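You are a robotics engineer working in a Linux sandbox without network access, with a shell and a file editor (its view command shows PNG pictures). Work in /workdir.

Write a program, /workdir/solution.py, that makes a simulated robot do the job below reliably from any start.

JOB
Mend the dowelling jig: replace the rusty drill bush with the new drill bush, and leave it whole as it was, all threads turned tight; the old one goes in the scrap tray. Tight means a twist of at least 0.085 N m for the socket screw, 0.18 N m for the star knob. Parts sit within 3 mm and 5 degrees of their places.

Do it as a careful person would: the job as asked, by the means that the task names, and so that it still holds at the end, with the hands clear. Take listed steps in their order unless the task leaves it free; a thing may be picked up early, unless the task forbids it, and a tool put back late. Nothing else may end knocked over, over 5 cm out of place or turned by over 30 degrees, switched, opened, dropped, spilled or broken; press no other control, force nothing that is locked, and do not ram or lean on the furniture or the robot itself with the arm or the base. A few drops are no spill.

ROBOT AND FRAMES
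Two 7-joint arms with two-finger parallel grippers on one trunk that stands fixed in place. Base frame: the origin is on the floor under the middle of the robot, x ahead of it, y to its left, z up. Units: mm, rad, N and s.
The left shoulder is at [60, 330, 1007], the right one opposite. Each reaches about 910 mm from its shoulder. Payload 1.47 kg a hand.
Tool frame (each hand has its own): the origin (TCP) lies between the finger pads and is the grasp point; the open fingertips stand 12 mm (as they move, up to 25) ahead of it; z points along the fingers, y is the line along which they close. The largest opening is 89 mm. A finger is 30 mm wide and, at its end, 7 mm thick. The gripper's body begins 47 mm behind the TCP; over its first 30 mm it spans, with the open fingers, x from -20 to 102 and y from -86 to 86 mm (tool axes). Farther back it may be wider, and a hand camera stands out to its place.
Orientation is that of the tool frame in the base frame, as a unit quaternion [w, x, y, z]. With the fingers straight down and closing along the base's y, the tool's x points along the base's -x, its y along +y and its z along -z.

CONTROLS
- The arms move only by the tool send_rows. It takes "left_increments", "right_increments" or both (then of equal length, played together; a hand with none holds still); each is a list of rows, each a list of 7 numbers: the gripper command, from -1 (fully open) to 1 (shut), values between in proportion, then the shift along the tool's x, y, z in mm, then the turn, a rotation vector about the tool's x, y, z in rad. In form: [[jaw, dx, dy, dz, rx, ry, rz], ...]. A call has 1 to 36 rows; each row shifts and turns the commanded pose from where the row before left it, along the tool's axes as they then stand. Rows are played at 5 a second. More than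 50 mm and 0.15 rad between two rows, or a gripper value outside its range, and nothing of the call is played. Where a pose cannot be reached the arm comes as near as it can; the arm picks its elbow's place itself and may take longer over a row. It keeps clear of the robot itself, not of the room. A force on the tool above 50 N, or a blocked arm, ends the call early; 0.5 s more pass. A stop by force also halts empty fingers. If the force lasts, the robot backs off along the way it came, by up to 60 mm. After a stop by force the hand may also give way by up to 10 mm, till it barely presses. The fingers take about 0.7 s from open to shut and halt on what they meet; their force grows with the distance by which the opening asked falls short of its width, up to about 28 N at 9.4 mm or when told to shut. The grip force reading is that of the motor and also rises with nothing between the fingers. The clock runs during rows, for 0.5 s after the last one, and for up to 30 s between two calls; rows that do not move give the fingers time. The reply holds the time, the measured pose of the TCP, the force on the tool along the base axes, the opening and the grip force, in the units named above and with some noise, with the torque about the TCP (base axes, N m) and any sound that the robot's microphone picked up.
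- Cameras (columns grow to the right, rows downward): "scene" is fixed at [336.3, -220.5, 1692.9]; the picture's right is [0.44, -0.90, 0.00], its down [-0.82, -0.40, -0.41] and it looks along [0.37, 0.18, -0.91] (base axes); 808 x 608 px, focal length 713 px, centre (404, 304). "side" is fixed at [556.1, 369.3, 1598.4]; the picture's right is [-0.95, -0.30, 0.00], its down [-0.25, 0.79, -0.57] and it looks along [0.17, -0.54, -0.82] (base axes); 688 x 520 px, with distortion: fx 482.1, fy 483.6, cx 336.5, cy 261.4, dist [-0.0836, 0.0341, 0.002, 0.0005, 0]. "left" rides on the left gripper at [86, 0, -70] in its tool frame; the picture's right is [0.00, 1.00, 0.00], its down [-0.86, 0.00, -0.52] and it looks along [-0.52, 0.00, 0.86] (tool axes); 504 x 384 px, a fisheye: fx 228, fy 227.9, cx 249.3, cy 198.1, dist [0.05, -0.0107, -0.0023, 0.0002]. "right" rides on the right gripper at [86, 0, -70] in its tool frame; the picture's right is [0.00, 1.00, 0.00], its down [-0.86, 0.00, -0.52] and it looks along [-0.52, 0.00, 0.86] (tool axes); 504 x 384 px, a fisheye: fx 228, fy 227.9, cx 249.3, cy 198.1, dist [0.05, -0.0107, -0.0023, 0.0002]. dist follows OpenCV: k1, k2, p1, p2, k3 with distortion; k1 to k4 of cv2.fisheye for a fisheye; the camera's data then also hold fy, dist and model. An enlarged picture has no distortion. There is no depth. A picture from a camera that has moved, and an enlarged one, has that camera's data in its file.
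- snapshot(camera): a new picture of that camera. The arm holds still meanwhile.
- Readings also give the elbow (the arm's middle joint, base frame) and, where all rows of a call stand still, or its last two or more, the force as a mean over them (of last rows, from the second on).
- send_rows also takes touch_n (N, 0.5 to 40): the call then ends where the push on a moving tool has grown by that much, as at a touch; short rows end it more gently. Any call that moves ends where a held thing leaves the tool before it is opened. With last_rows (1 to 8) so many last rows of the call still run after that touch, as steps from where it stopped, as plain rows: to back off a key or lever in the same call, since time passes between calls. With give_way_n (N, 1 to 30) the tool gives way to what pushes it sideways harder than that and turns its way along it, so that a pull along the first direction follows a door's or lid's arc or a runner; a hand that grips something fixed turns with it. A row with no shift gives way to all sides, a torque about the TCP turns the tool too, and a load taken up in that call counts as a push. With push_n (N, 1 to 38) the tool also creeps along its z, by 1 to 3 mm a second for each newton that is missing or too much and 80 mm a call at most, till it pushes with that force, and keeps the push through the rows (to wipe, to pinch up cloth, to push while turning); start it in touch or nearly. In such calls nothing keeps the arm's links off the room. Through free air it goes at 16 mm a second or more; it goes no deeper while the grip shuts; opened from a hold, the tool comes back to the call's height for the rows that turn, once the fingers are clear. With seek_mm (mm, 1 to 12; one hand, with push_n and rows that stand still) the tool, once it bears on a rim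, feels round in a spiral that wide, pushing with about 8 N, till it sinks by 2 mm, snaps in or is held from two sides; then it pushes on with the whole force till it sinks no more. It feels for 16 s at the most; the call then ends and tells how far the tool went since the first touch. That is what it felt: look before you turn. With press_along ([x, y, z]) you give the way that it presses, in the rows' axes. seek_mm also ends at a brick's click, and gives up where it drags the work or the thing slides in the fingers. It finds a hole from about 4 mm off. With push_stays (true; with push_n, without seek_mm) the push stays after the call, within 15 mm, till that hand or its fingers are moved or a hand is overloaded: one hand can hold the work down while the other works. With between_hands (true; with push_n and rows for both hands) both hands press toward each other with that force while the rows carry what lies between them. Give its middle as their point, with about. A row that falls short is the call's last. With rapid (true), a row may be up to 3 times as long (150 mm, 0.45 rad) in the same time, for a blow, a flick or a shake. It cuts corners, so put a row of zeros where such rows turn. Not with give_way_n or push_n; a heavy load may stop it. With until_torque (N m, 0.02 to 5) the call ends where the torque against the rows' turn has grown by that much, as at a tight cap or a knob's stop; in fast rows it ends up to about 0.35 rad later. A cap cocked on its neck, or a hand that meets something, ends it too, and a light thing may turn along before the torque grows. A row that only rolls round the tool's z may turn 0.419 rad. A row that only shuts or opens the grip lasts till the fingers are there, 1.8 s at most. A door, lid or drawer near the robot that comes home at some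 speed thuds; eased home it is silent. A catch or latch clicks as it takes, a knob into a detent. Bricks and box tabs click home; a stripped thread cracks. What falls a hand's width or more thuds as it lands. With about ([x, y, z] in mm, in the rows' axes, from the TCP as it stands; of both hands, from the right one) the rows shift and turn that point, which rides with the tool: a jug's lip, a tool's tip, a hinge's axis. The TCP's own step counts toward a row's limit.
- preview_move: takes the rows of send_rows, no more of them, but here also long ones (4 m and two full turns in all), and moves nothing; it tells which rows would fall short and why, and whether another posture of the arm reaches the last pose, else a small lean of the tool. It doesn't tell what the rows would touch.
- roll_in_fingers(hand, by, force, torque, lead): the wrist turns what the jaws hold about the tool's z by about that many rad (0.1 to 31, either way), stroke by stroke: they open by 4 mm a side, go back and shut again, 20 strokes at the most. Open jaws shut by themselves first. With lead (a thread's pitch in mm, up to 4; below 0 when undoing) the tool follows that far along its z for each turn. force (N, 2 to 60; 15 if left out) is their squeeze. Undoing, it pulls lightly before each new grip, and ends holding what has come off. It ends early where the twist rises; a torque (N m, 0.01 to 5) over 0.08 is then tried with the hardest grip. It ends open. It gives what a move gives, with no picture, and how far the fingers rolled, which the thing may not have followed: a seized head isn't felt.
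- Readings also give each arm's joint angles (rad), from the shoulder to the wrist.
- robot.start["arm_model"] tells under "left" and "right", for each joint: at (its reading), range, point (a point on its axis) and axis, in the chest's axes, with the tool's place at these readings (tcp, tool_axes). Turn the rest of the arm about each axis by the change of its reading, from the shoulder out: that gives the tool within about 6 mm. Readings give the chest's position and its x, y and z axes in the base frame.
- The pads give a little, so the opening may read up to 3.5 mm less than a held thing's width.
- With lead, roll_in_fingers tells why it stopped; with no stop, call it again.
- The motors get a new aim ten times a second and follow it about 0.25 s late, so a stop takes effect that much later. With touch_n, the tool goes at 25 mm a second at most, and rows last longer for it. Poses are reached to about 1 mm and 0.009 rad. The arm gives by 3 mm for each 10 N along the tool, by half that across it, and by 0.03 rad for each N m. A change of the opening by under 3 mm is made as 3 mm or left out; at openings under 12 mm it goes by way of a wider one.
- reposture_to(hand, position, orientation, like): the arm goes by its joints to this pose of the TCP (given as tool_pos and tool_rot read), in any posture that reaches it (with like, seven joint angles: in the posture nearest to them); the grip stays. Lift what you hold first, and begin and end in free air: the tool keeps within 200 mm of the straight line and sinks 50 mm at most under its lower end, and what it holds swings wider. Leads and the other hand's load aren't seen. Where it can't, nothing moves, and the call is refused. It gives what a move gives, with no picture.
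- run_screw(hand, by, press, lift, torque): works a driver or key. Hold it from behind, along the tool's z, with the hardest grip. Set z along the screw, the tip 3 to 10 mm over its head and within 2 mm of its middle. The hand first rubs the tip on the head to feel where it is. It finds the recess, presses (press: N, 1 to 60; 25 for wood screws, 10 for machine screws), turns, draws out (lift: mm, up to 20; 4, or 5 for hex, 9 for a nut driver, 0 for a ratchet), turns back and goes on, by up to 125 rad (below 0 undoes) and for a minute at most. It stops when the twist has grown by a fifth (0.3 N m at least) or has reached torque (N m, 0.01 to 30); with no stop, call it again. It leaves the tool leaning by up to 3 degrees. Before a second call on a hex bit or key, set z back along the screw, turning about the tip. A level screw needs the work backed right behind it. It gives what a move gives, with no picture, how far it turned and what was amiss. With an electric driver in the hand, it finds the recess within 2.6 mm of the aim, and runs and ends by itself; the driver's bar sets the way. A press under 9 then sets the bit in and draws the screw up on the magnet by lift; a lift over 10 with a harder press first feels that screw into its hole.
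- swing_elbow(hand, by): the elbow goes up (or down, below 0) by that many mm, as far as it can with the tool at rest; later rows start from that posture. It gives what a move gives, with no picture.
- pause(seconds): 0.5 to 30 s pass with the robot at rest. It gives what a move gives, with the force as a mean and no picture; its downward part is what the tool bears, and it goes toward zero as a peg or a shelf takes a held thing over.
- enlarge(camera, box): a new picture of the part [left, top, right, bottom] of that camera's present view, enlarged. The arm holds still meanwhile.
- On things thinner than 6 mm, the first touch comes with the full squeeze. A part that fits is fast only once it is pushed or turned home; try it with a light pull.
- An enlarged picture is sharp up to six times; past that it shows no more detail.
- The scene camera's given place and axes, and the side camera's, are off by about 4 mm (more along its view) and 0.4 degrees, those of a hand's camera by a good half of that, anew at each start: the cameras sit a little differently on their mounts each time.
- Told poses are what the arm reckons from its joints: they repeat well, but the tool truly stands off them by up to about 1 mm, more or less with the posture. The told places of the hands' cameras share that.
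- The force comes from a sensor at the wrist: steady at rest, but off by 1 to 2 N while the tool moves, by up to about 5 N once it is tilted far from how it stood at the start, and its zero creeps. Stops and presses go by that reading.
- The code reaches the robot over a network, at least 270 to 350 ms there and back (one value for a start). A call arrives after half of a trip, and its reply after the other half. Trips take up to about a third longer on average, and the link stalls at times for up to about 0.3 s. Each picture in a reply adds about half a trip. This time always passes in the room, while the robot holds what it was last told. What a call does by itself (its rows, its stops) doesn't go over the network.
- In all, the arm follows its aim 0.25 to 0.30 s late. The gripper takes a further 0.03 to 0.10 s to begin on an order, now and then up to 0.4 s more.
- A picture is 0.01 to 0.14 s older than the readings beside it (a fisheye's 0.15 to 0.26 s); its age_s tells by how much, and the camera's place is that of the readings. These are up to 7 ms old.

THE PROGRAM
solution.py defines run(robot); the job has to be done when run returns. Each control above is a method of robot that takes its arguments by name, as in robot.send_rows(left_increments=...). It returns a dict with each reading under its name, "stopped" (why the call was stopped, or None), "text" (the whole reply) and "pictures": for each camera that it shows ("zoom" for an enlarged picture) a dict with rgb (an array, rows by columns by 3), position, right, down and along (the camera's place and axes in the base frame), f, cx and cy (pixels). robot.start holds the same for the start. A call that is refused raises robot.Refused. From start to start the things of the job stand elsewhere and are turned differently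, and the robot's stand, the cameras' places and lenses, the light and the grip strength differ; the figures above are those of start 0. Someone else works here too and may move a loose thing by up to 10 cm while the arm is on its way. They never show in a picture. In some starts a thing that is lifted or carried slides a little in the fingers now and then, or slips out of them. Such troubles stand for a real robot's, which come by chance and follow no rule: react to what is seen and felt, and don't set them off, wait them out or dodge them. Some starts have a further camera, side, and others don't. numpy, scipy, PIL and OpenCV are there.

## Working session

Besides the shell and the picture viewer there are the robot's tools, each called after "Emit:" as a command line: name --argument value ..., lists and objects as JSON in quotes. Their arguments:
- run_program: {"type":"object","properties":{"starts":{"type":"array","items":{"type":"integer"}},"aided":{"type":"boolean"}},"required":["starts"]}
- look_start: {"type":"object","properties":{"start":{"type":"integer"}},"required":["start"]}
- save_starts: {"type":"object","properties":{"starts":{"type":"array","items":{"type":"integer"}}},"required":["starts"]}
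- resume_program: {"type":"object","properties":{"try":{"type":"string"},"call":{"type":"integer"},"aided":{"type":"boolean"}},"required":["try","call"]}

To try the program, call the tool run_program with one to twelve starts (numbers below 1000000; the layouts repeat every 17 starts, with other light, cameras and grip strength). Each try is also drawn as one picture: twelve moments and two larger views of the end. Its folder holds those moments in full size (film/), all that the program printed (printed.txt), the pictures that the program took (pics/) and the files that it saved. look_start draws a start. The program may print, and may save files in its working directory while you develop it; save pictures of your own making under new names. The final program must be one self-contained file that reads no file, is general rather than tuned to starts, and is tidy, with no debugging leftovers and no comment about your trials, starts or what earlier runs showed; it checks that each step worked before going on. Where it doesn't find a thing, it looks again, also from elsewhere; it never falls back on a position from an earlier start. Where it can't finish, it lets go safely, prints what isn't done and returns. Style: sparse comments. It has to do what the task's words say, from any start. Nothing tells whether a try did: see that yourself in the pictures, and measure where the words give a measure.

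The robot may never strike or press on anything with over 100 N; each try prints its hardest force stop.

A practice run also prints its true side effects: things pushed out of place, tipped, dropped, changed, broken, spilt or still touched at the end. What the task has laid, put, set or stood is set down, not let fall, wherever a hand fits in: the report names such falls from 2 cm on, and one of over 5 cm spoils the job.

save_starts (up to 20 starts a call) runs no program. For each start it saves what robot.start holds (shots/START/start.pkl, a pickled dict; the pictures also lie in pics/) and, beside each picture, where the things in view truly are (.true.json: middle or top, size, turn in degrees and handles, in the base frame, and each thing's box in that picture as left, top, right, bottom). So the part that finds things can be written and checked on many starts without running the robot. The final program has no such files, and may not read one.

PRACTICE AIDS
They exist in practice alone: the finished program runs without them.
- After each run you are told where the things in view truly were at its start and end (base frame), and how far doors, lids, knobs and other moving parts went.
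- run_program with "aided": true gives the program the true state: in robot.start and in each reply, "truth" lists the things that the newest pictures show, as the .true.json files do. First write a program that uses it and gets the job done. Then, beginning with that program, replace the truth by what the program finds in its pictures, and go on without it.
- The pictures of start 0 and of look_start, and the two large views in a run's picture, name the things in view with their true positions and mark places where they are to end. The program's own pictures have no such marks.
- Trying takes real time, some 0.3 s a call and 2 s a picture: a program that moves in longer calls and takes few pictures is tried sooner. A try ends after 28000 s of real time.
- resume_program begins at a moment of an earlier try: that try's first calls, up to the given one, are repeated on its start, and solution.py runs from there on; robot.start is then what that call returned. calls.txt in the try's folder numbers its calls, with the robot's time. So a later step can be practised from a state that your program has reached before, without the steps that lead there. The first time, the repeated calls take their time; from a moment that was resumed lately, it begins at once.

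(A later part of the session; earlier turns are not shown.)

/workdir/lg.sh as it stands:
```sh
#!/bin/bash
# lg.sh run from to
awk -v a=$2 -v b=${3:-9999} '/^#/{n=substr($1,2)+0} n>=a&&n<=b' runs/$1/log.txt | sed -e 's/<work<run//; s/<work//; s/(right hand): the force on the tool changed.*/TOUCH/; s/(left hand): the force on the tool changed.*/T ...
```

Emit:
run_program --starts '[0,2,8,5]' --aided true

```text
start 0: the program ran to its end; ended at 3314 s after 1183 calls; force stops 0; side effects: none; picture: runs/020_start0/film.png
truly, at the start (base frame, mm): dowelling jig body middle [637.0, -106.0, 782.0], turned -43.0 degrees; drill bush middle [607.0, -91.0, 779.0], turned -43.0 degrees; drill bush middle [662.0, 167.0, 769.0], turned -64.0 degrees; drill bush middle [654.0, -135.0, 779.0], turned -43.0 degrees; keeper plate middle [637.0, -106.0, 792.0], turned -43.0 degrees; stop bar middle [649.0, -93.0, 801.0], turned -43.0 degrees; socket screw middle [589.0, -74.0, 786.0], turned -43.0 degrees; socket screw middle [672.0, -152.0, 786.0], turned -43.0 degrees; star knob middle [649.0, -93.0, 820.0], turned -43.0 degrees; rusty drill bush middle [630.0, -113.0, 779.0], turned -43.0 degrees; scrap tray top [790.0, -350.0, 753.0], turned -90.0 degrees; tee handle hex key middle [633.0, -349.0, 810.0], turned -90.0 degrees; jig repair job board middle [705.0, -100.0, 767.0], turned -90.0 degrees
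truly, at the end (base frame, mm): dowelling jig body middle [717.0, -233.0, 777.0], turned -118.0 degrees; drill bush middle [729.0, -202.0, 787.0], turned -118.0 degrees; drill bush middle [714.0, -231.0, 787.0], turned -118.0 degrees; drill bush middle [699.0, -259.0, 787.0], turned -118.0 degrees; keeper plate middle [726.0, -237.0, 777.0], turned -118.0 degrees; stop bar middle [522.0, -522.0, 748.0], turned -22.0 degrees; socket screw middle [747.0, -184.0, 787.0], turned -118.0 degrees; socket screw middle [693.0, -285.0, 787.0], turned 62.0 degrees; star knob middle [769.0, -214.0, 763.0], turned 55.0 degrees; rusty drill bush middle [788.0, -347.0, 773.0], turned 75.0 degrees; scrap tray top [790.0, -350.0, 753.0], turned -90.0 degrees; tee handle hex key middle [634.0, -348.0, 810.0], turned -89.0 degrees; buffing cloth middle [728.0, -659.0, 759.0], its own corners [[616.0, -683.0, 741.0], [723.0, -680.0, 741.0], [851.0, -581.0, 741.0], [709.0, -714.0, 762.0]], 20% lying open; scrap tray middle [790.0, -350.0, 760.0], turned -90.0 degrees
#429   a screw does not come down on the plate
#633   the key does not find the socket
#955   the jig is not where it was
#1010   the jig was not found
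#1062   the jig was not found
#1117   the jig was not found
#1151   the jig was not found
#1182   the jig was not found
#1182 Not done: fit the stop bar, fit and tighten the knob, slide the jig back, take the hands away.

start 2: the program ran to its end; ended at 1865 s after 966 calls; force stops 0; side effects: none; picture: runs/020_start2/film.png
truly, at the start (base frame, mm): dowelling jig body middle [704.0, -205.0, 782.0], turned -40.0 degrees; drill bush middle [673.0, -192.0, 779.0], turned -40.0 degrees; drill bush middle [840.0, 148.0, 749.0], turned 22.0 degrees; drill bush middle [722.0, -233.0, 779.0], turned -40.0 degrees; keeper plate middle [704.0, -205.0, 792.0], turned -40.0 degrees; stop bar middle [715.0, -192.0, 801.0], turned -40.0 degrees; socket screw middle [654.0, -176.0, 786.0], turned -40.0 degrees; socket screw middle [741.0, -249.0, 786.0], turned -40.0 degrees; star knob middle [715.0, -192.0, 820.0], turned -40.0 degrees; rusty drill bush middle [698.0, -213.0, 779.0], turned -40.0 degrees; scrap tray top [790.0, -450.0, 753.0], turned -90.0 degrees; tee handle hex key middle [633.0, -449.0, 810.0], turned -90.0 degrees
truly, at the end (base frame, mm): dowelling jig body middle [701.0, -202.0, 782.0], turned -37.0 degrees; drill bush middle [670.0, -191.0, 779.0], turned -31.0 degrees; drill bush middle [696.0, -210.0, 779.0], turned -82.0 degrees; drill bush middle [721.0, -229.0, 779.0], turned -33.0 degrees; keeper plate middle [702.0, -202.0, 793.0], turned -36.0 degrees; stop bar middle [709.0, -98.0, 757.0], turned -41.0 degrees; socket screw middle [650.0, -176.0, 787.0], turned 27.0 degrees; socket screw middle [741.0, -244.0, 786.0], turned 13.0 degrees; star knob middle [618.0, -118.0, 760.0], turned 22.0 degrees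; rusty drill bush middle [794.0, -451.0, 773.0], turned 61.0 degrees; scrap tray top [790.0, -449.0, 753.0], turned -90.0 degrees; tee handle hex key middle [532.0, -392.0, 755.0], turned 157.0 degrees; scrap tray middle [790.0, -449.0, 760.0], turned -90.0 degrees; buffing cloth middle [728.0, -759.0, 759.0], its own corners [[616.0, -783.0, 741.0], [723.0, -780.0, 741.0], [851.0, -681.0, 741.0], [709.0, -814.0, 762.0]], 20% lying open; jig repair job board middle [705.0, -200.0, 767.0], turned -90.0 degrees
#474   the key does not find the socket
#634   the key does not find the socket
#734   the hex key does not go in
#847   the hex key does not go in
#957   the hex key does not go in
#965   there is no way to take the hex key
#965 Not done: level the plate, tighten the screws, put the key back, fit the stop bar, fit and tighten the knob, slide the jig back, take the hands away.

start 8: the program ran to its end; ended at 1773 s after 841 calls; force stops 0; side effects: none; picture: runs/020_start8/film.png
truly, at the start (base frame, mm): dowelling jig body middle [648.0, 53.0, 782.0], turned -130.0 degrees; drill bush middle [660.0, 84.0, 779.0], turned -130.0 degrees; drill bush middle [766.0, 215.0, 769.0], turned -169.0 degrees; drill bush middle [619.0, 35.0, 779.0], turned -130.0 degrees; keeper plate middle [648.0, 53.0, 792.0], turned -130.0 degrees; stop bar middle [661.0, 43.0, 801.0], turned -130.0 degrees; socket screw middle [677.0, 103.0, 786.0], turned -130.0 degrees; socket screw middle [603.0, 16.0, 786.0], turned -130.0 degrees; star knob middle [661.0, 42.0, 820.0], turned -130.0 degrees; rusty drill bush middle [640.0, 60.0, 779.0], turned -130.0 degrees; scrap tray top [790.0, -350.0, 753.0], turned -90.0 degrees; tee handle hex key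 middle [636.0, -349.0, 810.0], turned -90.0 degrees; jig repair job board middle [705.0, -100.0, 767.0], turned -90.0 degrees
truly, at the end (base frame, mm): dowelling jig body middle [620.0, -50.0, 782.0], turned -118.0 degrees; drill bush middle [626.0, -18.0, 779.0], turned -117.0 degrees; drill bush middle [611.0, -46.0, 779.0], turned 126.0 degrees; drill bush middle [596.0, -74.0, 779.0], turned -118.0 degrees; keeper plate middle [620.0, -50.0, 793.0], turned -118.0 degrees; stop bar middle [599.0, -212.0, 757.0], turned -101.0 degrees; socket screw middle [638.0, 5.0, 787.0], turned -80.0 degrees; socket screw middle [584.0, -96.0, 786.0], turned -31.0 degrees; star knob middle [680.0, -212.0, 760.0], turned -53.0 degrees; rusty drill bush middle [792.0, -353.0, 773.0], turned 105.0 degrees; scrap tray top [790.0, -349.0, 753.0], turned -90.0 degrees; buffing cloth middle [728.0, -659.0, 759.0], its own corners [[616.0, -683.0, 741.0], [723.0, -680.0, 741.0], [851.0, -581.0, 741.0], [709.0, -714.0, 762.0]], 20% lying open; scrap tray middle [790.0, -349.0, 760.0], turned -90.0 degrees; tee handle hex key middle [771.0, -294.0, 773.0], turned -145.0 degrees
#476   a screw does not come down on the plate
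#585   the hex key does not go in
#692   the hex key does not go in
#799   the hex key does not go in
#821   the hex key is not where it was
#840   there is no way to take the hex key
#840 Not done: level the plate, tighten the screws, put the key back, fit the stop bar, fit and tighten the knob, slide the jig back, take the hands away.

start 5: the program ran to its end; ended at 1786 s after 745 calls; force stops 0; side effects: none; picture: runs/020_start5/film.png
truly, at the start (base frame, mm): dowelling jig body middle [723.0, -186.0, 782.0], turned -93.0 degrees; drill bush middle [715.0, -153.0, 779.0], turned -93.0 degrees; drill bush middle [797.0, 78.0, 769.0], turned -74.0 degrees; drill bush middle [712.0, -217.0, 779.0], turned -93.0 degrees; keeper plate middle [724.0, -186.0, 792.0], turned -93.0 degrees; stop bar middle [741.0, -187.0, 801.0], turned -93.0 degrees; socket screw middle [717.0, -128.0, 786.0], turned -93.0 degrees; socket screw middle [710.0, -242.0, 786.0], turned -93.0 degrees; star knob middle [740.0, -187.0, 820.0], turned -93.0 degrees; rusty drill bush middle [713.0, -185.0, 779.0], turned -93.0 degrees; scrap tray top [840.0, -450.0, 753.0], turned -90.0 degrees; tee handle hex key middle [683.0, -449.0, 810.0], turned -90.0 degrees
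truly, at the end (base frame, mm): dowelling jig body middle [712.0, -187.0, 782.0], turned -96.0 degrees; drill bush middle [706.0, -154.0, 779.0], turned -94.0 degrees; drill bush middle [702.0, -186.0, 779.0], turned -117.0 degrees; drill bush middle [699.0, -217.0, 779.0], turned -102.0 degrees; keeper plate middle [713.0, -187.0, 792.0], turned -96.0 degrees; stop bar middle [638.0, -189.0, 757.0], turned -87.0 degrees; socket screw middle [708.0, -129.0, 787.0], turned -1.0 degrees; socket screw middle [697.0, -242.0, 787.0], turned 173.0 degrees; star knob middle [637.0, -88.0, 760.0], turned -38.0 degrees; rusty drill bush middle [841.0, -447.0, 773.0], turned -164.0 degrees; scrap tray top [840.0, -449.0, 753.0], turned -90.0 degrees; tee handle hex key middle [683.0, -368.0, 805.0], turned 94.0 degrees; scrap tray middle [840.0, -449.0, 760.0], turned -90.0 degrees; buffing cloth middle [778.0, -759.0, 759.0], its own corners [[666.0, -783.0, 741.0], [773.0, -780.0, 741.0], [901.0, -681.0, 741.0], [759.0, -814.0, 762.0]], 20% lying open; jig repair job board middle [755.0, -199.0, 767.0], turned -90.0 degrees
#449   a screw does not come down on the plate
#569   a screw does not come down on the plate
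#668   the hex key does not go in
#690   the hex key is not where it was
#744   the hex key was not found
#744 Not done: level the plate, tighten the screws, put the key back, fit the stop bar, fit and tighten the knob, slide the jig back, take the hands away.
```

```bash
cd /workdir && grep -n '>>>' runs/020_start0/log.txt | head -40; W=210 ./lg.sh 020_start0 375 445
```

```text
1:>>> look over the bench
9:>>> measure the jig
26:>>> measure the left of the board
37:>>> find the new bush
65:>>> feel the height of the jig
73:>>> fetch the new bush
89:>>> take the knob off
139:>>> take the stop bar off
155:>>> undo the screws
262:>>> take the keeper plate off
279:>>> tell the rusty bush
284:>>> scrap the rusty bush
304:>>> fit the new bush
332:>>> fit the keeper plate
362:>>> run the screws down
455:>>> level the plate
538:>>>   a screw does not come down on the plate
753:>>>   the key does not find the socket
879:>>> tighten the screws
1049:>>> put the key back
1083:>>> fit the stop bar
1099:>>>   the jig is not where it was
1204:>>>   the jig was not found
1303:>>>   the jig was not found
1405:>>>   the jig was not found
1473:>>>   the jig was not found
1538:>>>   the jig was not found
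1539:>>> Not done: fit the stop bar, fit and tighten the knob, slide the jig back, take the hands away.
#375 929s r settle<hover<enter<turn x1 p[ 666.6 -147.6 907.4] tilt4.8 r -1.91 w19.5 F[ 0.2 -1. -0.3] Tz0.01 
#376 930s r settle<hover<enter<turn x1 p[ 666.2 -148.8 908.1] tilt4.8 r -1.91 w19.5 F[ 0.2 -1.1 -1.1] Tz-0.02 
#377 931s r settle<hover<enter<turn x1 p[ 667. -148. 908.2] tilt4.8 r -1.91 w19.5 F[ 0.6 -1.1 -0.8] Tz0.0 
#378 932s r settle<hover<enter<turn x1 p[ 665.8 -148.8 907.6] tilt4.8 r -1.91 w19.5 F[ 0.3 -1.2 -0.6] Tz0.0 
#379 933s r settle<hover<enter<turn x1 p[ 667. -148.1 908.4] tilt4.8 r -1.91 w19.5 F[ 0.5 -0.9 -0.8] Tz0.0 
#380 934s r settle<hover<enter<turn x1 p[ 665.7 -147.7 907.8] tilt4.8 r -1.91 w19.5 F[ 0.5 -1. -0.6] Tz0.0 
#381 935s r settle<hover<enter<turn x1 p[ 666.5 -148.6 907.9] tilt4.8 r -1.91 w19.5 F[ 0.7 -0.9 -0.5] Tz0.0 
#382 936s r settle<hover<enter<turn x1 p[ 666.7 -148.1 907.7] tilt4.8 r -1.91 w19.5 F[ 0.6 -0.7 -0.8] Tz0.01 
#383 938s r touch<enter<turn<level_plate x6 {'touch_n': 2.5} p[ 666.6 -147.9 899.5] tilt4.8 r -1.91 w19.5 F[ 0.8 -1.1 -0.8] Tz0.01 
#384 946s r turn<level_plate x32 {'until_torque': 0.05} p[ 664. -159.1 898.7] tilt4.8 r 2.78 w19.5 F[ 0.9 -0.7 -0.1] Tz0.01 
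#385 947s r hover<enter<turn<level_plate x2 p[ 663.8 -159.7 907.1] tilt4.8 r 2.78 w19.5 F[ 1.2 -1. -0.8] Tz0.01 
#386 949s r settle<hover<enter<turn x1 p[ 666.8 -146.4 906.8] tilt4.7 r 2.84 w19.5 F[ 0.9 -1.3 -0.8] Tz-0.01 
#387 950s r settle<hover<enter<turn x1 p[ 666.8 -146.3 906.6] tilt4.7 r 2.84 w19.5 F[ 0.8 -1.3 -0.8] Tz-0.02 
#388 952s r settle<hover<enter<turn x1 p[ 665.1 -144.9 907.3] tilt4.7 r 2.85 w19.5 F[ 0.9 -0.9 -0.9] Tz-0.01 
#389 953s r settle<hover<enter<turn x1 p[ 666.5 -145.5 908.1] tilt4.7 r 2.84 w19.5 F[ 0.7 -1. -1.1] Tz-0.01 
#390 958s r enter<turn<level_plate x23 p[ 665.8 -137.5 907.3] tilt4.8 r -2.37 w19.5 F[ 0.7 -1. -0.5] Tz-0.01 
#391 960s r settle<hover<enter<turn x1 p[ 667.1 -147. 907.1] tilt4.5 r -2.42 w19.5 F[ 0.9 -1.2 -1.2] Tz0.0 
#392 961s r settle<hover<enter<turn x1 p[ 667.1 -146.7 907.1] tilt4.6 r -2.42 w19.5 F[ 0.9 -1. -0.9] Tz-0.01 
#393 963s r touch<enter<turn<level_plate x6 {'touch_n': 2.5} p[ 667.1 -147. 898.6] tilt4.5 r -2.42 w19.5 F[ 0.7 -1. -0.5] Tz-0.01 
#394 970s r turn<level_plate x35 {'until_torque': 0.05} p[ 667.3 -155.4 898.8] tilt4.5 r 2.79 w19.5 F[ 0.9 -1.5 -0.4] Tz0.0 
#395 972s r hover<enter<turn<level_plate x2 p[ 667.2 -155.1 906.5] tilt4.5 r 2.79 w19.5 F[ 0.5 -0.9 -0.6] Tz-0.01 
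#396 973s r settle<hover<enter<turn x1 p[ 667.3 -145.6 906. ] tilt5.1 r 2.84 w19.5 F[ 0.7 -0.8 -0.9] Tz-0.01 
#397 974s r settle<hover<enter<turn x1 p[ 666.1 -146.2 905.9] tilt4.6 r 2.83 w19.5 F[ 0.7 0. -0.7] Tz-0.01 
#398 975s r settle<hover<enter<turn x1 p[ 667.4 -145.7 907.3] tilt4.5 r 2.83 w19.5 F[ 1.2 -1.1 -0.7] Tz-0.01 
#399 976s r settle<hover<enter<turn x1 p[ 666.8 -147.2 906.4] tilt4.5 r 2.83 w19.5 F[ 0.9 -0.9 -0.7] Tz0.0 
#400 982s r enter<turn<level_plate x23 p[ 666.4 -139.4 906.4] tilt4.4 r -2.39 w19.5 F[ 0.5 -1.5 -0.9] Tz-0.01 
#401 983s r settle<hover<enter<turn x1 p[ 666.7 -146.9 906. ] tilt4.6 r -2.43 w19.5 F[ 0.8 -0.8 -0.9] Tz0.0 
#402 984s r settle<hover<enter<turn x1 p[ 666.9 -146.8 905.7] tilt4.6 r -2.43 w19.5 F[ 1. -1.1 -0.8] Tz0.0 
#403 985s r settle<hover<enter<turn x1 p[ 667.7 -146.1 906. ] tilt4.6 r -2.43 w19.5 F[ 0.3 -1.2 -0.8] Tz-0.01 
#404 986s r settle<hover<enter<turn x1 p[ 667.7 -146.1 905.9] tilt4.6 r -2.43 w19.5 F[ 0.4 -1.2 -0.7] Tz0.0 
#405 988s r touch<enter<turn<level_plate x6 {'touch_n': 2.5} p[ 667.8 -146.7 898.6] tilt4.6 r -2.43 w19.5 F[ 0.4 -1. -0.6] Tz0.01 
#406 996s r turn<level_plate x35 {'until_torque': 0.05} p[ 667.7 -155. 898.7] tilt4.7 r 2.78 w19.5 F[ 1.2 -0.4 1. ] Tz-0.01 
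#407 997s r hover<enter<turn<level_plate x2 p[ 667.9 -154.9 904.3] tilt4.6 r 2.78 w19.5 F[ 0.9 -0.9 -0.9] Tz-0.01 
#408 998s r settle<hover<enter<turn x1 p[ 667.3 -146. 905.6] tilt4.5 r 2.83 w19.5 F[ 0.5 -1. -0.8] Tz-0.02 
#409 1000s r settle<hover<enter<turn x1 p[ 667.3 -146.1 906. ] tilt5.0 r 2.82 w19.5 F[ 0.9 -0.7 -0.8] Tz-0.01 
#410 1001s r settle<hover<enter<turn x1 p[ 667. -146. 905.6] tilt4.6 r 2.83 w19.5 F[ 0.9 -1.2 -0.9] Tz-0.01 
#411 1002s r settle<hover<enter<turn x1 p[ 667.2 -146. 905.6] tilt4.4 r 2.82 w19.5 F[ 1. -1. -1.] Tz-0.01 
#412 1007s r enter<turn<level_plate x23 p[ 666. -137.7 905.1] tilt4.9 r -2.39 w19.5 F[ 0.6 -0.9 -0.9] Tz0.0 
#413 1008s r settle<hover<enter<turn x1 p[ 668.2 -147.1 905.7] tilt4.4 r -2.44 w19.5 F[ 0.6 -1. -0.7] Tz0.0 
#414 1009s r settle<hover<enter<turn x1 p[ 668.2 -147.2 905.2] tilt4.7 r -2.44 w19.5 F[ 0.5 -0.9 -1. ] Tz0.0 
#415 1010s r settle<hover<enter<turn x1 p[ 668.2 -147.2 905.3] tilt4.7 r -2.44 w19.5 F[ 0.6 -1.1 -0.7] Tz0.01 
#416 1012s r settle<hover<enter<turn x1 p[ 666.7 -146.7 905.3] tilt4.7 r -2.44 w19.5 F[ 0.7 -0.8 -0.9] Tz0.0 
#417 1014s r touch<enter<turn<level_plate x6 {'touch_n': 2.5} p[ 667.1 -146.4 898.6] tilt4.7 r -2.44 w19.5 F[ 0.6 -1.3 1.4] Tz0.0 
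#418 1021s r turn<level_plate x35 {'until_torque': 0.05} p[ 668.7 -156.3 898.3] tilt4.3 r 2.79 w19.5 F[ 3.2 -1.7 2.4] Tz-0.01 
#419 1023s r hover<enter<turn<level_plate x2 p[ 668. -154.6 903.6] tilt4.9 r 2.79 w19.5 F[ 0.8 -0.9 -1.1] Tz-0.01 
#420 1024s r settle<hover<enter<turn x1 p[ 666.7 -145.5 904.7] tilt4.5 r 2.84 w19.5 F[ 1.1 -1.2 -0.5] Tz-0.01 
#421 1025s r settle<hover<enter<turn x1 p[ 666. -145.6 904.3] tilt4.6 r 2.84 w19.5 F[ 1.1 -1.2 -0.8] Tz-0.01 
#422 1026s r settle<hover<enter<turn x1 p[ 666.6 -144.4 905.5] tilt4.6 r 2.84 w19.5 F[ 0.8 -1.1 -0.9] Tz-0.02 
#423 1027s r settle<hover<enter<turn x1 p[ 665.8 -145.7 904.7] tilt4.6 r 2.84 w19.5 F[ 0.8 -1.1 -1.3] Tz0.0 
#424 1032s r enter<turn<level_plate x23 p[ 665.2 -137.2 903.6] tilt4.8 r -2.38 w19.5 F[ 0.7 -0.8 -1.8] Tz-0.02 
#425 1034s r settle<hover<enter<turn x1 p[ 667.3 -146.3 904.9] tilt4.5 r -2.43 w19.5 F[ 1. -1.5 -1.4] Tz-0.01 
#426 1035s r settle<hover<enter<turn x1 p[ 667.4 -146.3 904.7] tilt4.4 r -2.43 w19.5 F[ 0.9 -1.2 -1.5] Tz-0.01 
#427 1036s r settle<hover<enter<turn x1 p[ 667.4 -146.1 904.5] tilt4.7 r -2.42 w19.5 F[ 0.8 -1.3 -1.2] Tz-0.02 
#428 1038s r touch<enter<turn<level_plate x6 {'touch_n': 2.5} p[ 667. -146.7 898.5] tilt4.8 r -2.42 w19.5 F[ 0.8 -1.1 -0.1] Tz-0.01 row 6 TOUCH
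#429 1041s r turn<level_plate x11 {'until_torque': 0.05} p[ 677.8 -142. 898.3] tilt5.1 r -0.79 w19.5 F[-0.4 -0.1 2.2] Tz-0.01 
>>> a screw does not come down on the plate
#430 1044s r draw_out<recover<make_safe x12 {'touch_n': 6} p[ 678.6 -142.3 941.8] tilt4.7 r -0.79 w19.5 F[ 0.5 -1. -1.2] Tz-0.01 
#431 enlarge right [175, 172, 328, 325] inspect<_inspect<recover
 inspect[54] hex key 0.84 off [ -3.7 -0.25 108.47] moved [ 4.37 -0.3 -2.41] turn [-0.4 2.7 -0.1] c[ 673. -141.9 890.6] yaw -118.6 tilt 4.8 | err [-2. -1.9 -1.4] ty 61.0 tilt 5
#432 1054s r travel<go<aim<insert x22 {'touch_n': 8} p[ 629.7 -323.7 917.8] tilt1.8 r 1.59 w19.5 F[ 0.8 -0.5 -0.8] Tz0.0 
#433 enlarge right [216, 108, 283, 175] measure<see<aim
 match[55] key block 1.00 moved 1.0 c[ 633.3 -348.9 771.5] yaw 0.0 tilt 0.0
#434 enlarge right [171, 170, 328, 327] inspect<_inspect<aim
 inspect[56] hex key 0.84 off [ -4.13 1.05 105.85] moved [-0.43 1.3 -2.63] turn [ 0.5 -0.5 0.4] c[ 629.2 -323.6 868.9] yaw 89.7 tilt 0.8 | err [-0.8 1.4 0.9] ty -90.0 tilt 2
#435 1058s r travel<aim<insert<seat x1 {'touch_n': 8} p[ 633.7 -348.3 908. ] tilt2.5 r 1.55 w19.5 F[ 0.5 -1.2 -1.1] Tz0.01 
#436 1059s r feel<aim<insert<seat x2 {'touch_n': 4.0} p[ 634.6 -347.6 902.8] tilt2.5 r 1.55 w19.5 F[ 0.8 -1. -1.1] Tz0.0 
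#437 1060s r settle<aim<insert<seat x1 p[ 633.9 -349.6 903. ] tilt2.5 r 1.55 w19.5 F[ 0.6 -0.9 -0.9] Tz0.01 
#438 1062s r settle<aim<insert<seat x1 p[ 633.3 -348.5 902.6] tilt2.5 r 1.55 w19.5 F[ 0.4 -1.1 -0.8] Tz0.01 
#439 1063s r settle<aim<insert<seat x1 p[ 634.4 -347.9 903.6] tilt2.5 r 1.55 w19.5 F[ 0.6 -1.2 -1. ] Tz0.01 
#440 1064s r settle<aim<insert<seat x1 p[ 633.4 -348.4 902.3] tilt2.5 r 1.55 w19.5 F[ 0.4 -1.1 -1.3] Tz0.01 
#441 1066s r insert<seat<return_key<recover x19 {'touch_n': 8} p[ 634.1 -348.4 899.6] tilt2.4 r 1.55 w19.5 F[-0.2 -1.3 1. ] Tz0.0 row 5 TOUCH
#442 1066s r move<insert<seat<return_key x1 p[ 634.1 -348.6 901.6] tilt2.5 r 1.55 w19.5 F[ 0.9 -1.8 -1. ] Tz0.0 
#443 1068s r settle<insert<seat<return_key x1 p[ 633.7 -348.3 901.1] tilt2.9 r 1.55 w19.5 F[ 0.4 -1.3 -1.1] Tz0.0 
#444 1069s r settle<insert<seat<return_key x1 p[ 633.8 -348.4 901.9] tilt2.4 r 1.55 w19.5 F[ 0.7 -1.3 -1.3] Tz0.0 
#445 1070s r insert<seat<return_key<recover x19 {'touch_n': 8} p[ 634.1 -348.5 899.4] tilt2.4 r 1.55 w19.5 F[ 0.6 -1.6 -0.5] Tz0.0 row 4 TOUCH
```

View /workdir/runs/020_start0/film.png

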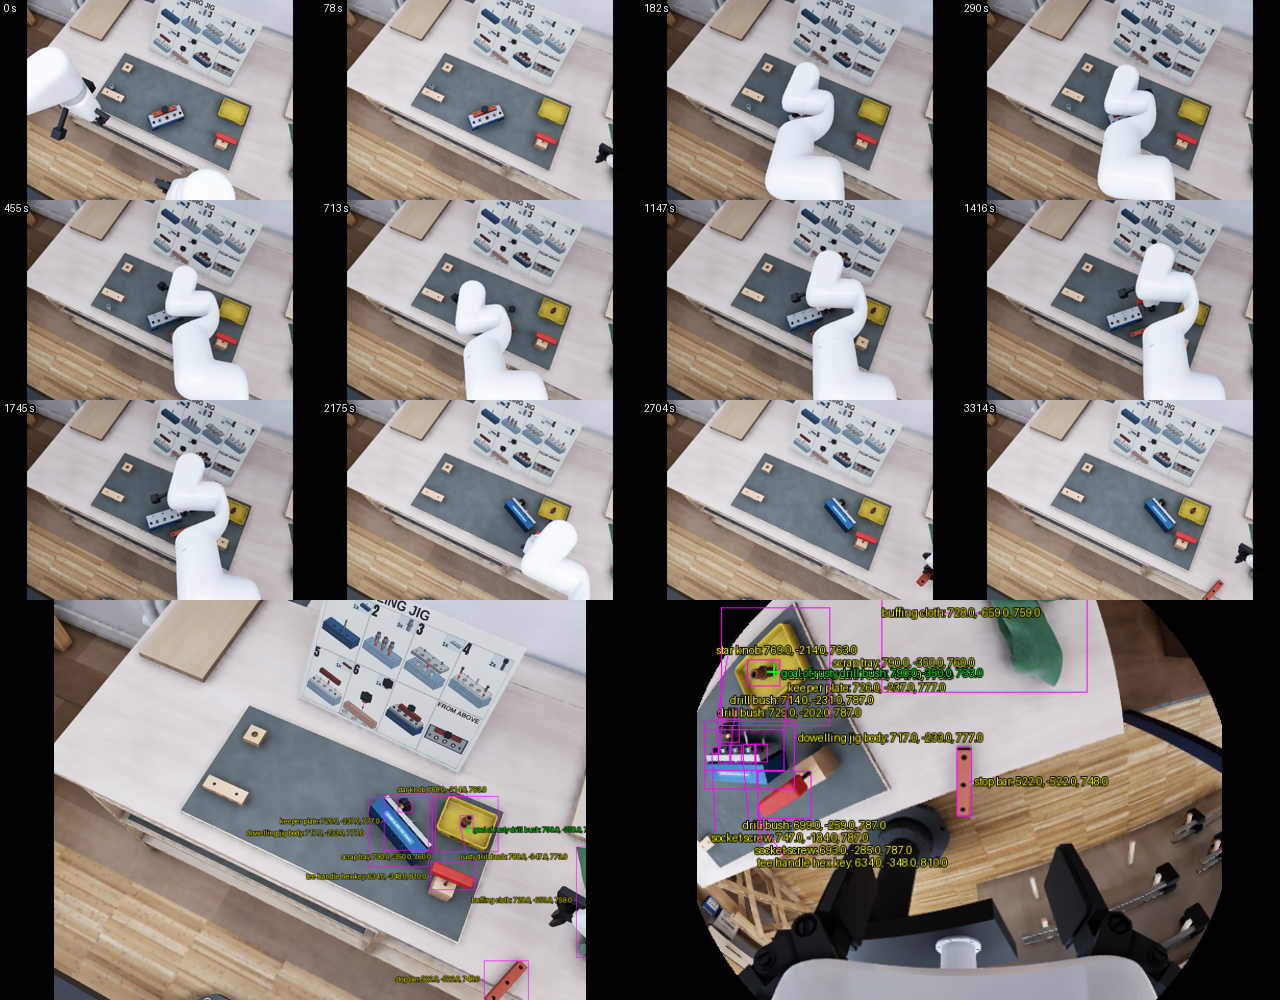

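```bash
cd /workdir && W=200 ./lg.sh 020_start0 356 374; for s in 0 2 8 5; do echo == $s; grep -E 'inspect\[.*hex key|match\[.*key' runs/020_start$s/log.txt | head -14 | cut -c1-200; done
```

```text
#356 896s r shut<take<take_key<socket x1 p[ 631.2 -347.1 859.8] tilt2.0 r 1.55 w19.5 F[ 0.8 -1.1 0.3] Tz0.01 
#357 900s r draw_out<take_key<socket<level_plate x12 {'touch_n': 6} p[ 631.3 -347.6 904.4] tilt2.0 r 1.55 w19.5 F[ 0.5 -1.2 -0.7] Tz0.01 
#358 909s r travel<go<aim<socket x31 {'touch_n': 8} p[ 682.1 -167.2 926.1] tilt0.5 r -1.94 w19.5 F[ 0.4 -1. -0.5] Tz0.0 
#359 enlarge right [154, 0, 338, 183] measure<see<aim
 match[52] jig 0.93 moved 1.0 c[ 631.4 -100.6 782.5] yaw -43.8 tilt 0.0 | err [-0.6 0.4 0.5] ty -43.0 tilt 0
#360 enlarge right [173, 165, 334, 327] inspect<_inspect<aim
 inspect[53] hex key 0.87 off [ -8.07 0.05 110.89] moved [-7.14 -0.5 2.13] turn [-0. -4.5 0.2] c[ 683.4 -170.3 872. ] yaw -54.4 tilt 4.5 | err [ 2.4 -3.3 -4. ] ty 125.0 tilt 1
#361 913s r travel<aim<socket<level_plate x2 {'touch_n': 8} p[ 666.5 -147.4 918.6] tilt4.8 r -1.91 w19.5 F[ 0.4 -0.9 -0.9] Tz0.01 
#362 914s r settle<aim<socket<level_plate x1 p[ 666.3 -147.2 918.4] tilt4.9 r -1.91 w19.5 F[ 0.3 -1.2 -0.5] Tz0.0 
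#363 915s r settle<aim<socket<level_plate x1 p[ 667.1 -148.3 919.3] tilt4.9 r -1.91 w19.5 F[ 0.4 -1.2 -0.9] Tz0.0 
#364 916s r feel<aim<socket<level_plate x1 {'touch_n': 4.0} p[ 666.6 -147.5 916.1] tilt4.4 r -1.90 w19.5 F[ 0.7 -0.8 -1. ] Tz0.01 
#365 917s r settle<aim<socket<level_plate x1 p[ 667. -148.5 916.2] tilt4.8 r -1.91 w19.5 F[ 0.5 -0.7 -0.9] Tz0.0 
#366 918s r settle<aim<socket<level_plate x1 p[ 667. -148.3 916.6] tilt4.8 r -1.91 w19.5 F[ 0.5 -0.7 -0.9] Tz0.0 
#367 919s r settle<aim<socket<level_plate x1 p[ 665.4 -147.8 916.4] tilt4.8 r -1.91 w19.5 F[ 0.5 -0.5 -0.9] Tz0.0 
#368 920s r settle<aim<socket<level_plate x1 p[ 666.9 -148. 916.1] tilt4.8 r -1.91 w19.5 F[ 0.7 -0.9 -0.9] Tz0.01 
#369 921s r settle<hover<__init__<socket x1 p[ 668.8 -146.9 915.5] tilt4.8 r -1.91 w19.5 F[ 0.6 -0.9 -0.9] Tz0.01 
#370 922s r settle<hover<__init__<socket x1 p[ 668.9 -147. 913.7] tilt4.8 r -1.91 w19.5 F[ 0.3 -1. -0.9] Tz0.0 
#371 924s r settle<hover<__init__<socket x1 p[ 669.4 -145.6 913.4] tilt4.8 r -1.91 w19.5 F[ 0.3 -0.8 -0.7] Tz0.0 
#372 924s r settle<hover<__init__<socket x1 p[ 669.4 -145.5 914.3] tilt4.8 r -1.91 w19.5 F[ 0.4 -0.6 -0.6] Tz0.0 
#373 927s r touch<__init__<socket<level_plate x6 {'touch_n': 2.5} p[ 669.5 -146.3 905.6] tilt4.8 r -1.91 w19.5 F[ 0.6 -1.1 -1. ] Tz0.01 
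#374 928s r hover<enter<turn<level_plate x2 p[ 669.4 -146.1 908. ] tilt4.8 r -1.91 w19.5 F[ 0.5 -1.1 -1. ] Tz0.0 
== 0
     match[51] hex key 1.00 moved 2.3 c[ 632.1 -347.4  808. ] yaw 89.7 tilt 1.6 | err [-0.9  0.6 -2. ] true yaw -90.0 tilt 2
     inspect[53] hex key 0.87 off [ -8.07   0.05 110.89] moved [-7.14 -0.5   2.13] turn [-0.  -4.5  0.2] c[ 683.4 -170.3  872. ] yaw -54.4 tilt 4.5 | err [ 2.4 -3.3 -4. ] true yaw 125.0 tilt 1
     inspect[54] hex key 0.84 off [ -3.7   -0.25 108.47] moved [ 4.37 -0.3  -2.41] turn [-0.4  2.7 -0.1] c[ 673.  -141.9  890.6] yaw -118.6 tilt 4.8 | err [-2.  -1.9 -1.4] true yaw 61.0 tilt 5
     match[55] key block 1.00 moved 1.0 c[ 633.3 -348.9  771.5] yaw 0.0 tilt 0.0
     inspect[56] hex key 0.84 off [ -4.13   1.05 105.85] moved [-0.43  1.3  -2.63] turn [ 0.5 -0.5  0.4] c[ 629.2 -323.6  868.9] yaw 89.7 tilt 0.8 | err [-0.8  1.4  0.9] true yaw -90.0 tilt 2
     match[57] key block 1.00 moved 0.1 c[ 633.2 -348.8  771.5] yaw 0.1 tilt 0.0
     inspect[58] hex key 0.96 off [ -1.46   1.51 108.03] moved [2.67 0.46 2.19] turn [ 0.2  1.7 -0.8] c[ 632.1 -324.9  864.5] yaw 90.7 tilt 1.7 | err [-1.9  1.1 -1.5] true yaw -90.0 tilt 3
     match[59] hex key 1.00 moved 1.5 c[ 632.7 -349.2  808.8] yaw 89.5 tilt 0.6 | err [-2.3  0.8 -1.2] true yaw -90.0 tilt 0
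     match[60] hex key 1.00 moved 1.7 c[ 633.3 -348.7  808.3] yaw 89.5 tilt 1.1 | err [-1.7  1.3 -1.7] true yaw -90.0 tilt 0
     inspect[62] hex key 0.88 off [  2.61  -1.11 109.2 ] moved [ 2.13 -1.31  0.02] turn [ 0.5  0.6 -0.3] c[ 678.7 -166.5  875.1] yaw -54.5 tilt 1.0 | err [-0.3 -0.5 -0.9] true yaw 126.0 tilt 2
     inspect[63] hex key 0.91 off [  0.09  -0.41 109.42] moved [-2.52  0.7   0.22] turn [ 0.1 -1.6  0.1] c[ 667.2 -147.8  900.5] yaw -24.0 tilt 2.2 | err [ 1.2  0.2 -2.5] true yaw 156.0 tilt 1
     match[64] key block 1.00 moved 0.3 c[ 633.5 -348.9  771.5] yaw 0.1 tilt 0.0
     inspect[65] hex key 1.00 off [  1.03   0.83 108.43] moved [ 0.94  1.24 -0.99] turn [-0.4  1.1 -0.1] c[ 632.3 -323.2  865.9] yaw 90.6 tilt 1.1 | err [-0.7  0.8 -1.1] true yaw -90.0 tilt 2
     match[66] hex key 1.00 moved 3.4 c[ 635.9 -346.7  808.5] yaw 89.9 tilt 1.6 | err [-0.1  1.3 -1.5] true yaw -90.0 tilt 3
== 2
     match[52] hex key 1.00 moved 2.1 c[ 635.4 -446.6  809.2] yaw 89.6 tilt 1.4 | err [ 1.4  2.4 -0.8] true yaw -90.0 tilt 2
     inspect[54] hex key 0.83 off [  1.36   2.19 109.04] moved [1.96 2.02 0.08] turn [-0.4  0.8  0.3] c[ 746.  -240.2  874.4] yaw -63.7 tilt 1.2 | err [ 2.  -0.2 -0.6] true yaw 116.0 tilt 2
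     inspect[55] hex key 0.96 off [ -0.01   1.58 108.64] moved [-1.37 -0.62 -0.41] turn [ 0.5 -0.8 -0.1] c[ 747.2 -246.4  900.7] yaw -33.0 tilt 0.6 | err [ 1.2  0.6 -0.3] true yaw 147.0 tilt 1
     match[56] key block 1.00 moved 0.7 c[ 636.7 -448.   771.5] yaw -0.0 tilt 0.0
     inspect[57] hex key 0.71 off [ -8.86  -0.93 111.1 ] moved [-8.85 -2.51  2.46] turn [ 1.  -4.6  0.1] c[ 638.7 -419.5  863.7] yaw 90.4 tilt 4.9 | err [-0.3  5.5 -3.3] true yaw -90.0 tilt 1
     match[58] key block 1.00 moved 0.4 c[ 636.4 -448.4  771.5] yaw -0.1 tilt 0.0
     inspect[59] hex key 0.78 off [ -0.23  -1.72 108.74] moved [ 8.63 -0.79 -2.36] turn [0.2 4.5 0.5] c[ 637.2 -426.4  869.5] yaw 89.2 tilt 4.3 | err [ 0.2  1.6 -0.5] true yaw -90.0 tilt 6
     match[60] hex key 1.00 moved 3.0 c[ 639.2 -446.3  808.6] yaw 90.0 tilt 1.2 | err [ 2.2  1.7 -1.4] true yaw -90.0 tilt 3
     match[63] hex key 1.00 moved 2.2 c[ 638.4 -445.7  809. ] yaw 90.3 tilt 1.5 | err [ 1.4  2.3 -1. ] true yaw -90.0 tilt 3
     inspect[65] hex key 0.81 off [ -3.45   1.52 107.46] moved [-4.32  1.97 -1.85] turn [-0.2 -2.6 -0.7] c[ 751.5 -269.4  875.4] yaw -63.6 tilt 2.6 | err [ 2.5 -3.4  1.4] true yaw 116.0 tilt 2
     inspect[66] hex key 0.89 off [ -2.29   2.53 108.31] moved [1.16 1.01 0.85] turn [-0.3  0.1  0.3] c[ 735.2 -244.3  897.2] yaw -63.2 tilt 3.1 | err [ 3.2 -1.3  0.2] true yaw 116.0 tilt 4
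     match[67] key block 1.00 moved 0.4 c[ 636.5 -448.   771.5] yaw -0.0 tilt 0.0
     inspect[68] hex key 0.66 off [ -2.47   2.75 106.5 ] moved [-0.18  0.22 -1.81] turn [-0.3 -0.1  0.4] c[ 636.1 -423.5  868.4] yaw 89.5 tilt 0.2 | err [-2.9  3.5  2.4] true yaw -90.0 tilt 4
     match[69] key block 1.00 moved 0.4 c[ 636.6 -448.5  771.5] yaw -0.1 tilt 0.0
== 8
     match[54] hex key 1.00 moved 5.4 c[ 637.9 -348.   808.5] yaw 91.2 tilt 0.9 | err [ 0.9  1.  -1.5] true yaw -89.0 tilt 2
     inspect[56] hex key 0.87 off [  0.55   1.55 108.69] moved [-0.79  1.52 -1.04] turn [-0.3 -0.1 -0.3] c[ 606.8 -108.   875. ] yaw -46.4 tilt 0.2 | err [ 0.8 -1.  -1. ] true yaw 133.0 tilt 2
     inspect[57] hex key 0.93 off [ -5.8    2.81 108.11] moved [-6.36  1.27 -0.58] turn [-0.2 -3.8 -0.4] c[591.1 -93.9 891.9] yaw -121.7 tilt 3.9 | err [-0.9 -4.9 -0.1] true yaw 58.0 tilt 2
     match[58] key block 0.98 moved 1.8 c[ 636.2 -351.1  771.5] yaw 0.1 tilt 0.0
     inspect[59] hex key 0.66 off [  0.92   3.16 110.22] moved [6.72 0.35 2.11] turn [-0.4  3.4  1.1] c[ 637.1 -331.3  865.3] yaw 88.9 tilt 3.7 | err [-2.9  0.7 -1.7] true yaw -91.0 tilt 6
     match[60] key block 1.00 moved 0.5 c[ 636.5 -350.8  771.5] yaw 0.1 tilt 0.0
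     inspect[61] hex key 0.67 off [  0.58   2.87 110.16] moved [-0.34 -0.29 -0.06] turn [-0.1  0.1  0.6] c[ 636.6 -325.3  866.4] yaw 89.5 tilt 0.3 | err [-2.4  1.7 -2.6] true yaw -90.0 tilt 2
     match[62] key block 1.00 moved 0.4 c[ 636.1 -350.8  771.5] yaw 0.1 tilt 0.0
     inspect[63] hex key 0.68 off [ -0.8    3.62 110.18] moved [-1.38  0.75  0.02] turn [-0.3 -0.5 -0.1] c[ 636.2 -325.4  866.2] yaw 90.3 tilt 0.1 | err [-2.8  1.6 -2.8] true yaw -89.0 tilt 3
     inspect[64] hex key 0.69 off [  3.53   3.99 110.26] moved [4.33 0.36 0.08] turn [-0.1  2.1 -0.2] c[ 636.2 -353.6  861.1] yaw 90.2 tilt 2.5 | err [-1.8 -0.6 -2.9] true yaw -89.0 tilt 3
     match[65] key block 1.00 moved 0.4 c[ 635.7 -350.8  771.5] yaw 0.0 tilt 0.0
     inspect[66] hex key 0.66 off [ -1.74   3.63 110.29] moved [-5.27 -0.36  0.03] turn [ 0.2 -2.6  0. ] c[ 635.2 -322.3  865.4] yaw 90.3 tilt 2.8 | err [-2.8  2.7 -2.6] true yaw -89.0 tilt 1
     match[67] key block 1.00 moved 0.3 c[ 635.9 -351.   771.5] yaw 0.1 tilt 0.0
     inspect[68] hex key 0.69 off [ -2.86   4.16 111.33] moved [-1.12  0.53  1.04] turn [-0.3 -0.3 -0.3] c[ 634.7 -325.   865.2] yaw 90.6 tilt 0.4 | err [-2.3  3.  -3.8] true yaw -89.0 tilt 3
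== 5
     match[54] hex key 1.00 moved 3.2 c[ 685.8 -446.4  808.8] yaw 89.6 tilt 1.8 | err [ 1.8  1.6 -1.2] true yaw -90.0 tilt 2
     inspect[56] hex key 0.94 off [ -4.31   2.38 110.76] moved [-3.67  2.6   1.45] turn [-0.4 -2.   0.4] c[ 723.  -265.9  874.1] yaw -63.5 tilt 1.9 | err [ 3.  -1.9 -2.9] true yaw 117.0 tilt 2
     inspect[57] hex key 0.78 off [  4.26   1.14 109.84] moved [ 8.57 -1.24 -0.92] turn [-0.1  4.8  0.1] c[ 711.9 -236.5  890.2] yaw -141.2 tilt 2.6 | err [-0.1 -0.5 -1.8] true yaw 39.0 tilt 2
     match[58] key block 1.00 moved 0.8 c[ 686.5 -448.2  771.5] yaw -0.1 tilt 0.0
     inspect[59] hex key 0.92 off [ -4.    -0.07 110.54] moved [-8.26 -1.2   0.7 ] turn [-0.5 -4.6 -0.2] c[ 687.3 -419.4  865.4] yaw 90.3 tilt 4.6 | err [ 1.3  4.6 -2.6] true yaw -90.0 tilt 1
     match[60] key block 1.00 moved 0.2 c[ 686.3 -448.2  771.5] yaw -0.1 tilt 0.0
     inspect[61] hex key 0.98 off [  0.53  -1.27 109.01] moved [ 4.53 -1.2  -1.53] turn [0.5 2.  0.4] c[ 687.3 -424.9  867.6] yaw 89.6 tilt 1.9 | err [ 1.3  1.1 -1.4] true yaw -90.0 tilt 3
     match[62] hex key 1.00 moved 1.9 c[ 685.3 -448.8  809. ] yaw 90.0 tilt 0.7 | err [ 1.3  1.2 -1. ] true yaw -90.0 tilt 0
     match[63] hex key 1.00 moved 2.4 c[ 686.1 -448.3  808.6] yaw 90.1 tilt 1.4 | err [ 2.1  1.7 -1.4] true yaw -90.0 tilt 0
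     inspect[65] hex key 0.71 off [ -5.97   2.38 112.51] moved [-6.96  2.4   2.33] turn [-0.2 -4.1  0.1] c[ 726.3 -266.9  871.2] yaw -63.5 tilt 4.3 | err [ 3.3 -2.9 -3.8] true yaw 116.0 tilt 1
     inspect[66] hex key 0.88 off [ -5.1    1.56 110.89] moved [ 0.87 -0.81 -1.62] turn [-0.1  0.3 -0.3] c[ 703.2 -237.8  890.8] yaw -132.2 tilt 5.3 | err [-1.8 -3.8 -2.2] true yaw 47.0 tilt 4
     match[67] key block 1.00 moved 0.4 c[ 686.7 -447.9  771.5] yaw -0.0 tilt 0.0
     inspect[68] hex key 0.66 off [  3.45   2.56 108.85] moved [ 8.55  1.   -2.04] turn [-0.3  5.   0.3] c[ 685.1 -427.   868.7] yaw 89.3 tilt 5.0 | err [-1.9 -0.  -0.3] true yaw -91.0 tilt 5
     match[69] key block 1.00 moved 0.6 c[ 686.2 -448.3  771.5] yaw -0.1 tilt 0.0
```

```bash
cd /workdir && W=200 ./lg.sh 020_start0 940 962
```

```text
#940 1854s r settle<insert<seat<return_key x1 p[ 633.3 -345.3 902.3] tilt2.2 r 1.54 w19.5 F[ 1. -1.1 -0.9] Tz0.0 
#941 1858s r insert<seat<return_key x18 {'touch_n': 8} p[ 634.5 -345.6 861. ] tilt2.2 r 1.54 w19.5 F[ 0.1 -1.5 3.1] Tz0.0 
#942 1860s r release<let_go<seat<return_key x1 p[ 634.5 -345.6 860.6] tilt2.2 r 1.54 w39.7 F[ 1. -1.3 -0.1] Tz0.01 
#943 1861s r move<withdraw<let_go<seat x3 p[ 634. -343.4 902.4] tilt2.1 r 1.55 w39.7 F[ 0.9 -0.8 -0.4] Tz0.0 
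#944 1863s r travel<go<check_seated<return_key x3 p[ 633.8 -288.3 917.1] tilt0.3 r 1.54 w88.3 F[ 1.1 -0.9 -0.1] Tz0.0 
#945 enlarge right [185, 28, 350, 194] measure<see<check_seated
 match[76] hex key 1.00 moved 2.3 c[ 632.6 -346. 808.9] yaw 90.7 tilt 0.7 | err [-1.4 2. -1.1] ty -89.0 tilt 2
>>> fit the stop bar
 plan stop bar right w18 at [ 614. -189. 782.] slope 0 roll 1.01 -> [639. -87. 825.] slope 0 roll 1.20 0.0s
 plan stop bar right w18 at [ 614. -189. 782.] slope 0 roll 1.01 -> [639. -87. 825.] slope 0 roll 1.20 0.0s
#946 1866s r travel<go<approach<take x6 p[ 614. -189.9 868.6] tilt0.2 r 1.01 w59.5 F[ 0.7 -1.2 -0.8] Tz0.0 
#947 enlarge right [183, 101, 316, 233] measure<see<approach
 match[77] stop bar 0.71 moved 2.4 c[ 613.4 -187. 757. ] yaw -45.0 tilt 0.0 | err [-1.6 1. 0. ] ty -45.0 tilt 1
#948 1868s r move<approach<take<bring x4 p[ 614.2 -186.1 794.8] tilt0.4 r 1.03 w26.4 F[ 0.8 -1.2 -0.6] Tz0.01 
#949 1870s r settle<approach<take<bring x1 p[ 613.1 -188.2 793.6] tilt0.2 r 1.04 w26.4 F[ 1.1 -1.1 -0.5] Tz0.01 
#950 1871s r settle<approach<take<bring x1 p[ 613.8 -186.6 793.8] tilt0.2 r 1.04 w26.4 F[ 1.1 -1. -0.4] Tz0.0 
#951 1872s r feel<approach<take<bring x4 {'touch_n': 4.0} p[ 612.9 -187.2 781.4] tilt0.1 r 1.04 w26.4 F[ 1.1 -1.2 -0.8] Tz0.0 
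#952 1874s r shut<take<bring<install x1 p[ 614. -186.7 782.1] tilt0.1 r 1.04 w18.0 F[ 0.9 -1.3 -0.2] Tz0.0 
#953 1882s r travel<go<aim<insert x9 {'touch_n': 8} p[620.2 -68.9 863. ] tilt0.1 r 1.23 w18.0 F[ 0.8 -1.4 -0.5] Tz0.0 
#954 enlarge right [170, 33, 388, 251] measure<see<aim
 match[78] jig 0.12 moved 6.7 c[624.7 -92.6 782.5] yaw -45.3 tilt 0.0 | err [-92.3 140.4 5.5] ty -118.0 tilt 90
#955 enlarge right [141, 0, 412, 270] measure<see<aim
 match[79] jig 0.21 moved 28.4 c[636.2 -72.2 782.5] yaw -46.3 tilt 0.0 | err [-80.8 160.8 5.5] ty -118.0 tilt 90
>>> the jig is not where it was
#956 enlarge right [165, 133, 340, 308] inspect<_inspect<recover
 inspect[80] stop bar 0.95 off [-0.08 1.11 32.62] moved [ 0.06 1.12 -0.49] turn [-1.2 0.4 0.4] c[619.4 -69.4 838.4] yaw -45.8 tilt 1.3 | err [-1.6 0.6 0.4] ty -46.0 tilt 1
#957 1907s r travel<park<leave<search x19 {'touch_n': 8} p[ 577.8 -538.8 981.9] tilt0.5 r 0.01 w18.0 F[ 1.1 -1. -0.6] Tz0.0 
#958 enlarge scene [25, 0, 805, 608] locate_board<follow_board<search
#959 enlarge scene [288, 256, 538, 506] search<find<find
 scan[82] jig 0.31 c[ 713.7 -228.5 782.5] yaw 62.1 tilt 0.0 | err [-3.3 4.5 5.5] ty -118.0 tilt 90 6.9s
 scan[82] jig 0.27 c[ 689.6 -227.9 782.5] yaw 62.0 tilt 0.0 | err [-27.4 5.1 5.5] ty -118.0 tilt 90 6.9s
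 scan[82] jig 0.21 c[ 726.7 -198.7 782.5] yaw -117.6 tilt 0.0 | err [ 9.7 34.3 5.5] ty -118.0 tilt 90 6.9s
#960 1937s r travel<go<search<find x17 {'touch_n': 8} p[626.5 -97.5 981.6] tilt0.4 r -0.00 w18.0 F[ 0.9 -1.2 -0.8] Tz0.01 
#961 enlarge right [144, 5, 375, 236] search<find<find
 scan[83] jig 0.80 c[ 549.4 -131.6 782.5] yaw -158.3 tilt 0.0 | err [-167.6 101.4 5.5] ty -118.0 tilt 90 9.9s
 scan[83] jig 0.71 c[ 489.7 -182.9 782.5] yaw -92.3 tilt 0.0 | err [-227.3 50.1 5.5] ty -118.0 tilt 90 9.9s
 scan[83] jig 0.48 c[ 463.5 -149.9 782.5] yaw 135.2 tilt 0.0 | err [-253.5 83.1 5.5] ty -118.0 tilt 90 9.9s
#962 1954s r travel<go<confirm<search x5 {'touch_n': 8} p[ 550.1 -134.2 899.3] tilt0.3 r 0.00 w18.0 F[ 0.9 -1.3 -0.4] Tz0.0 
```

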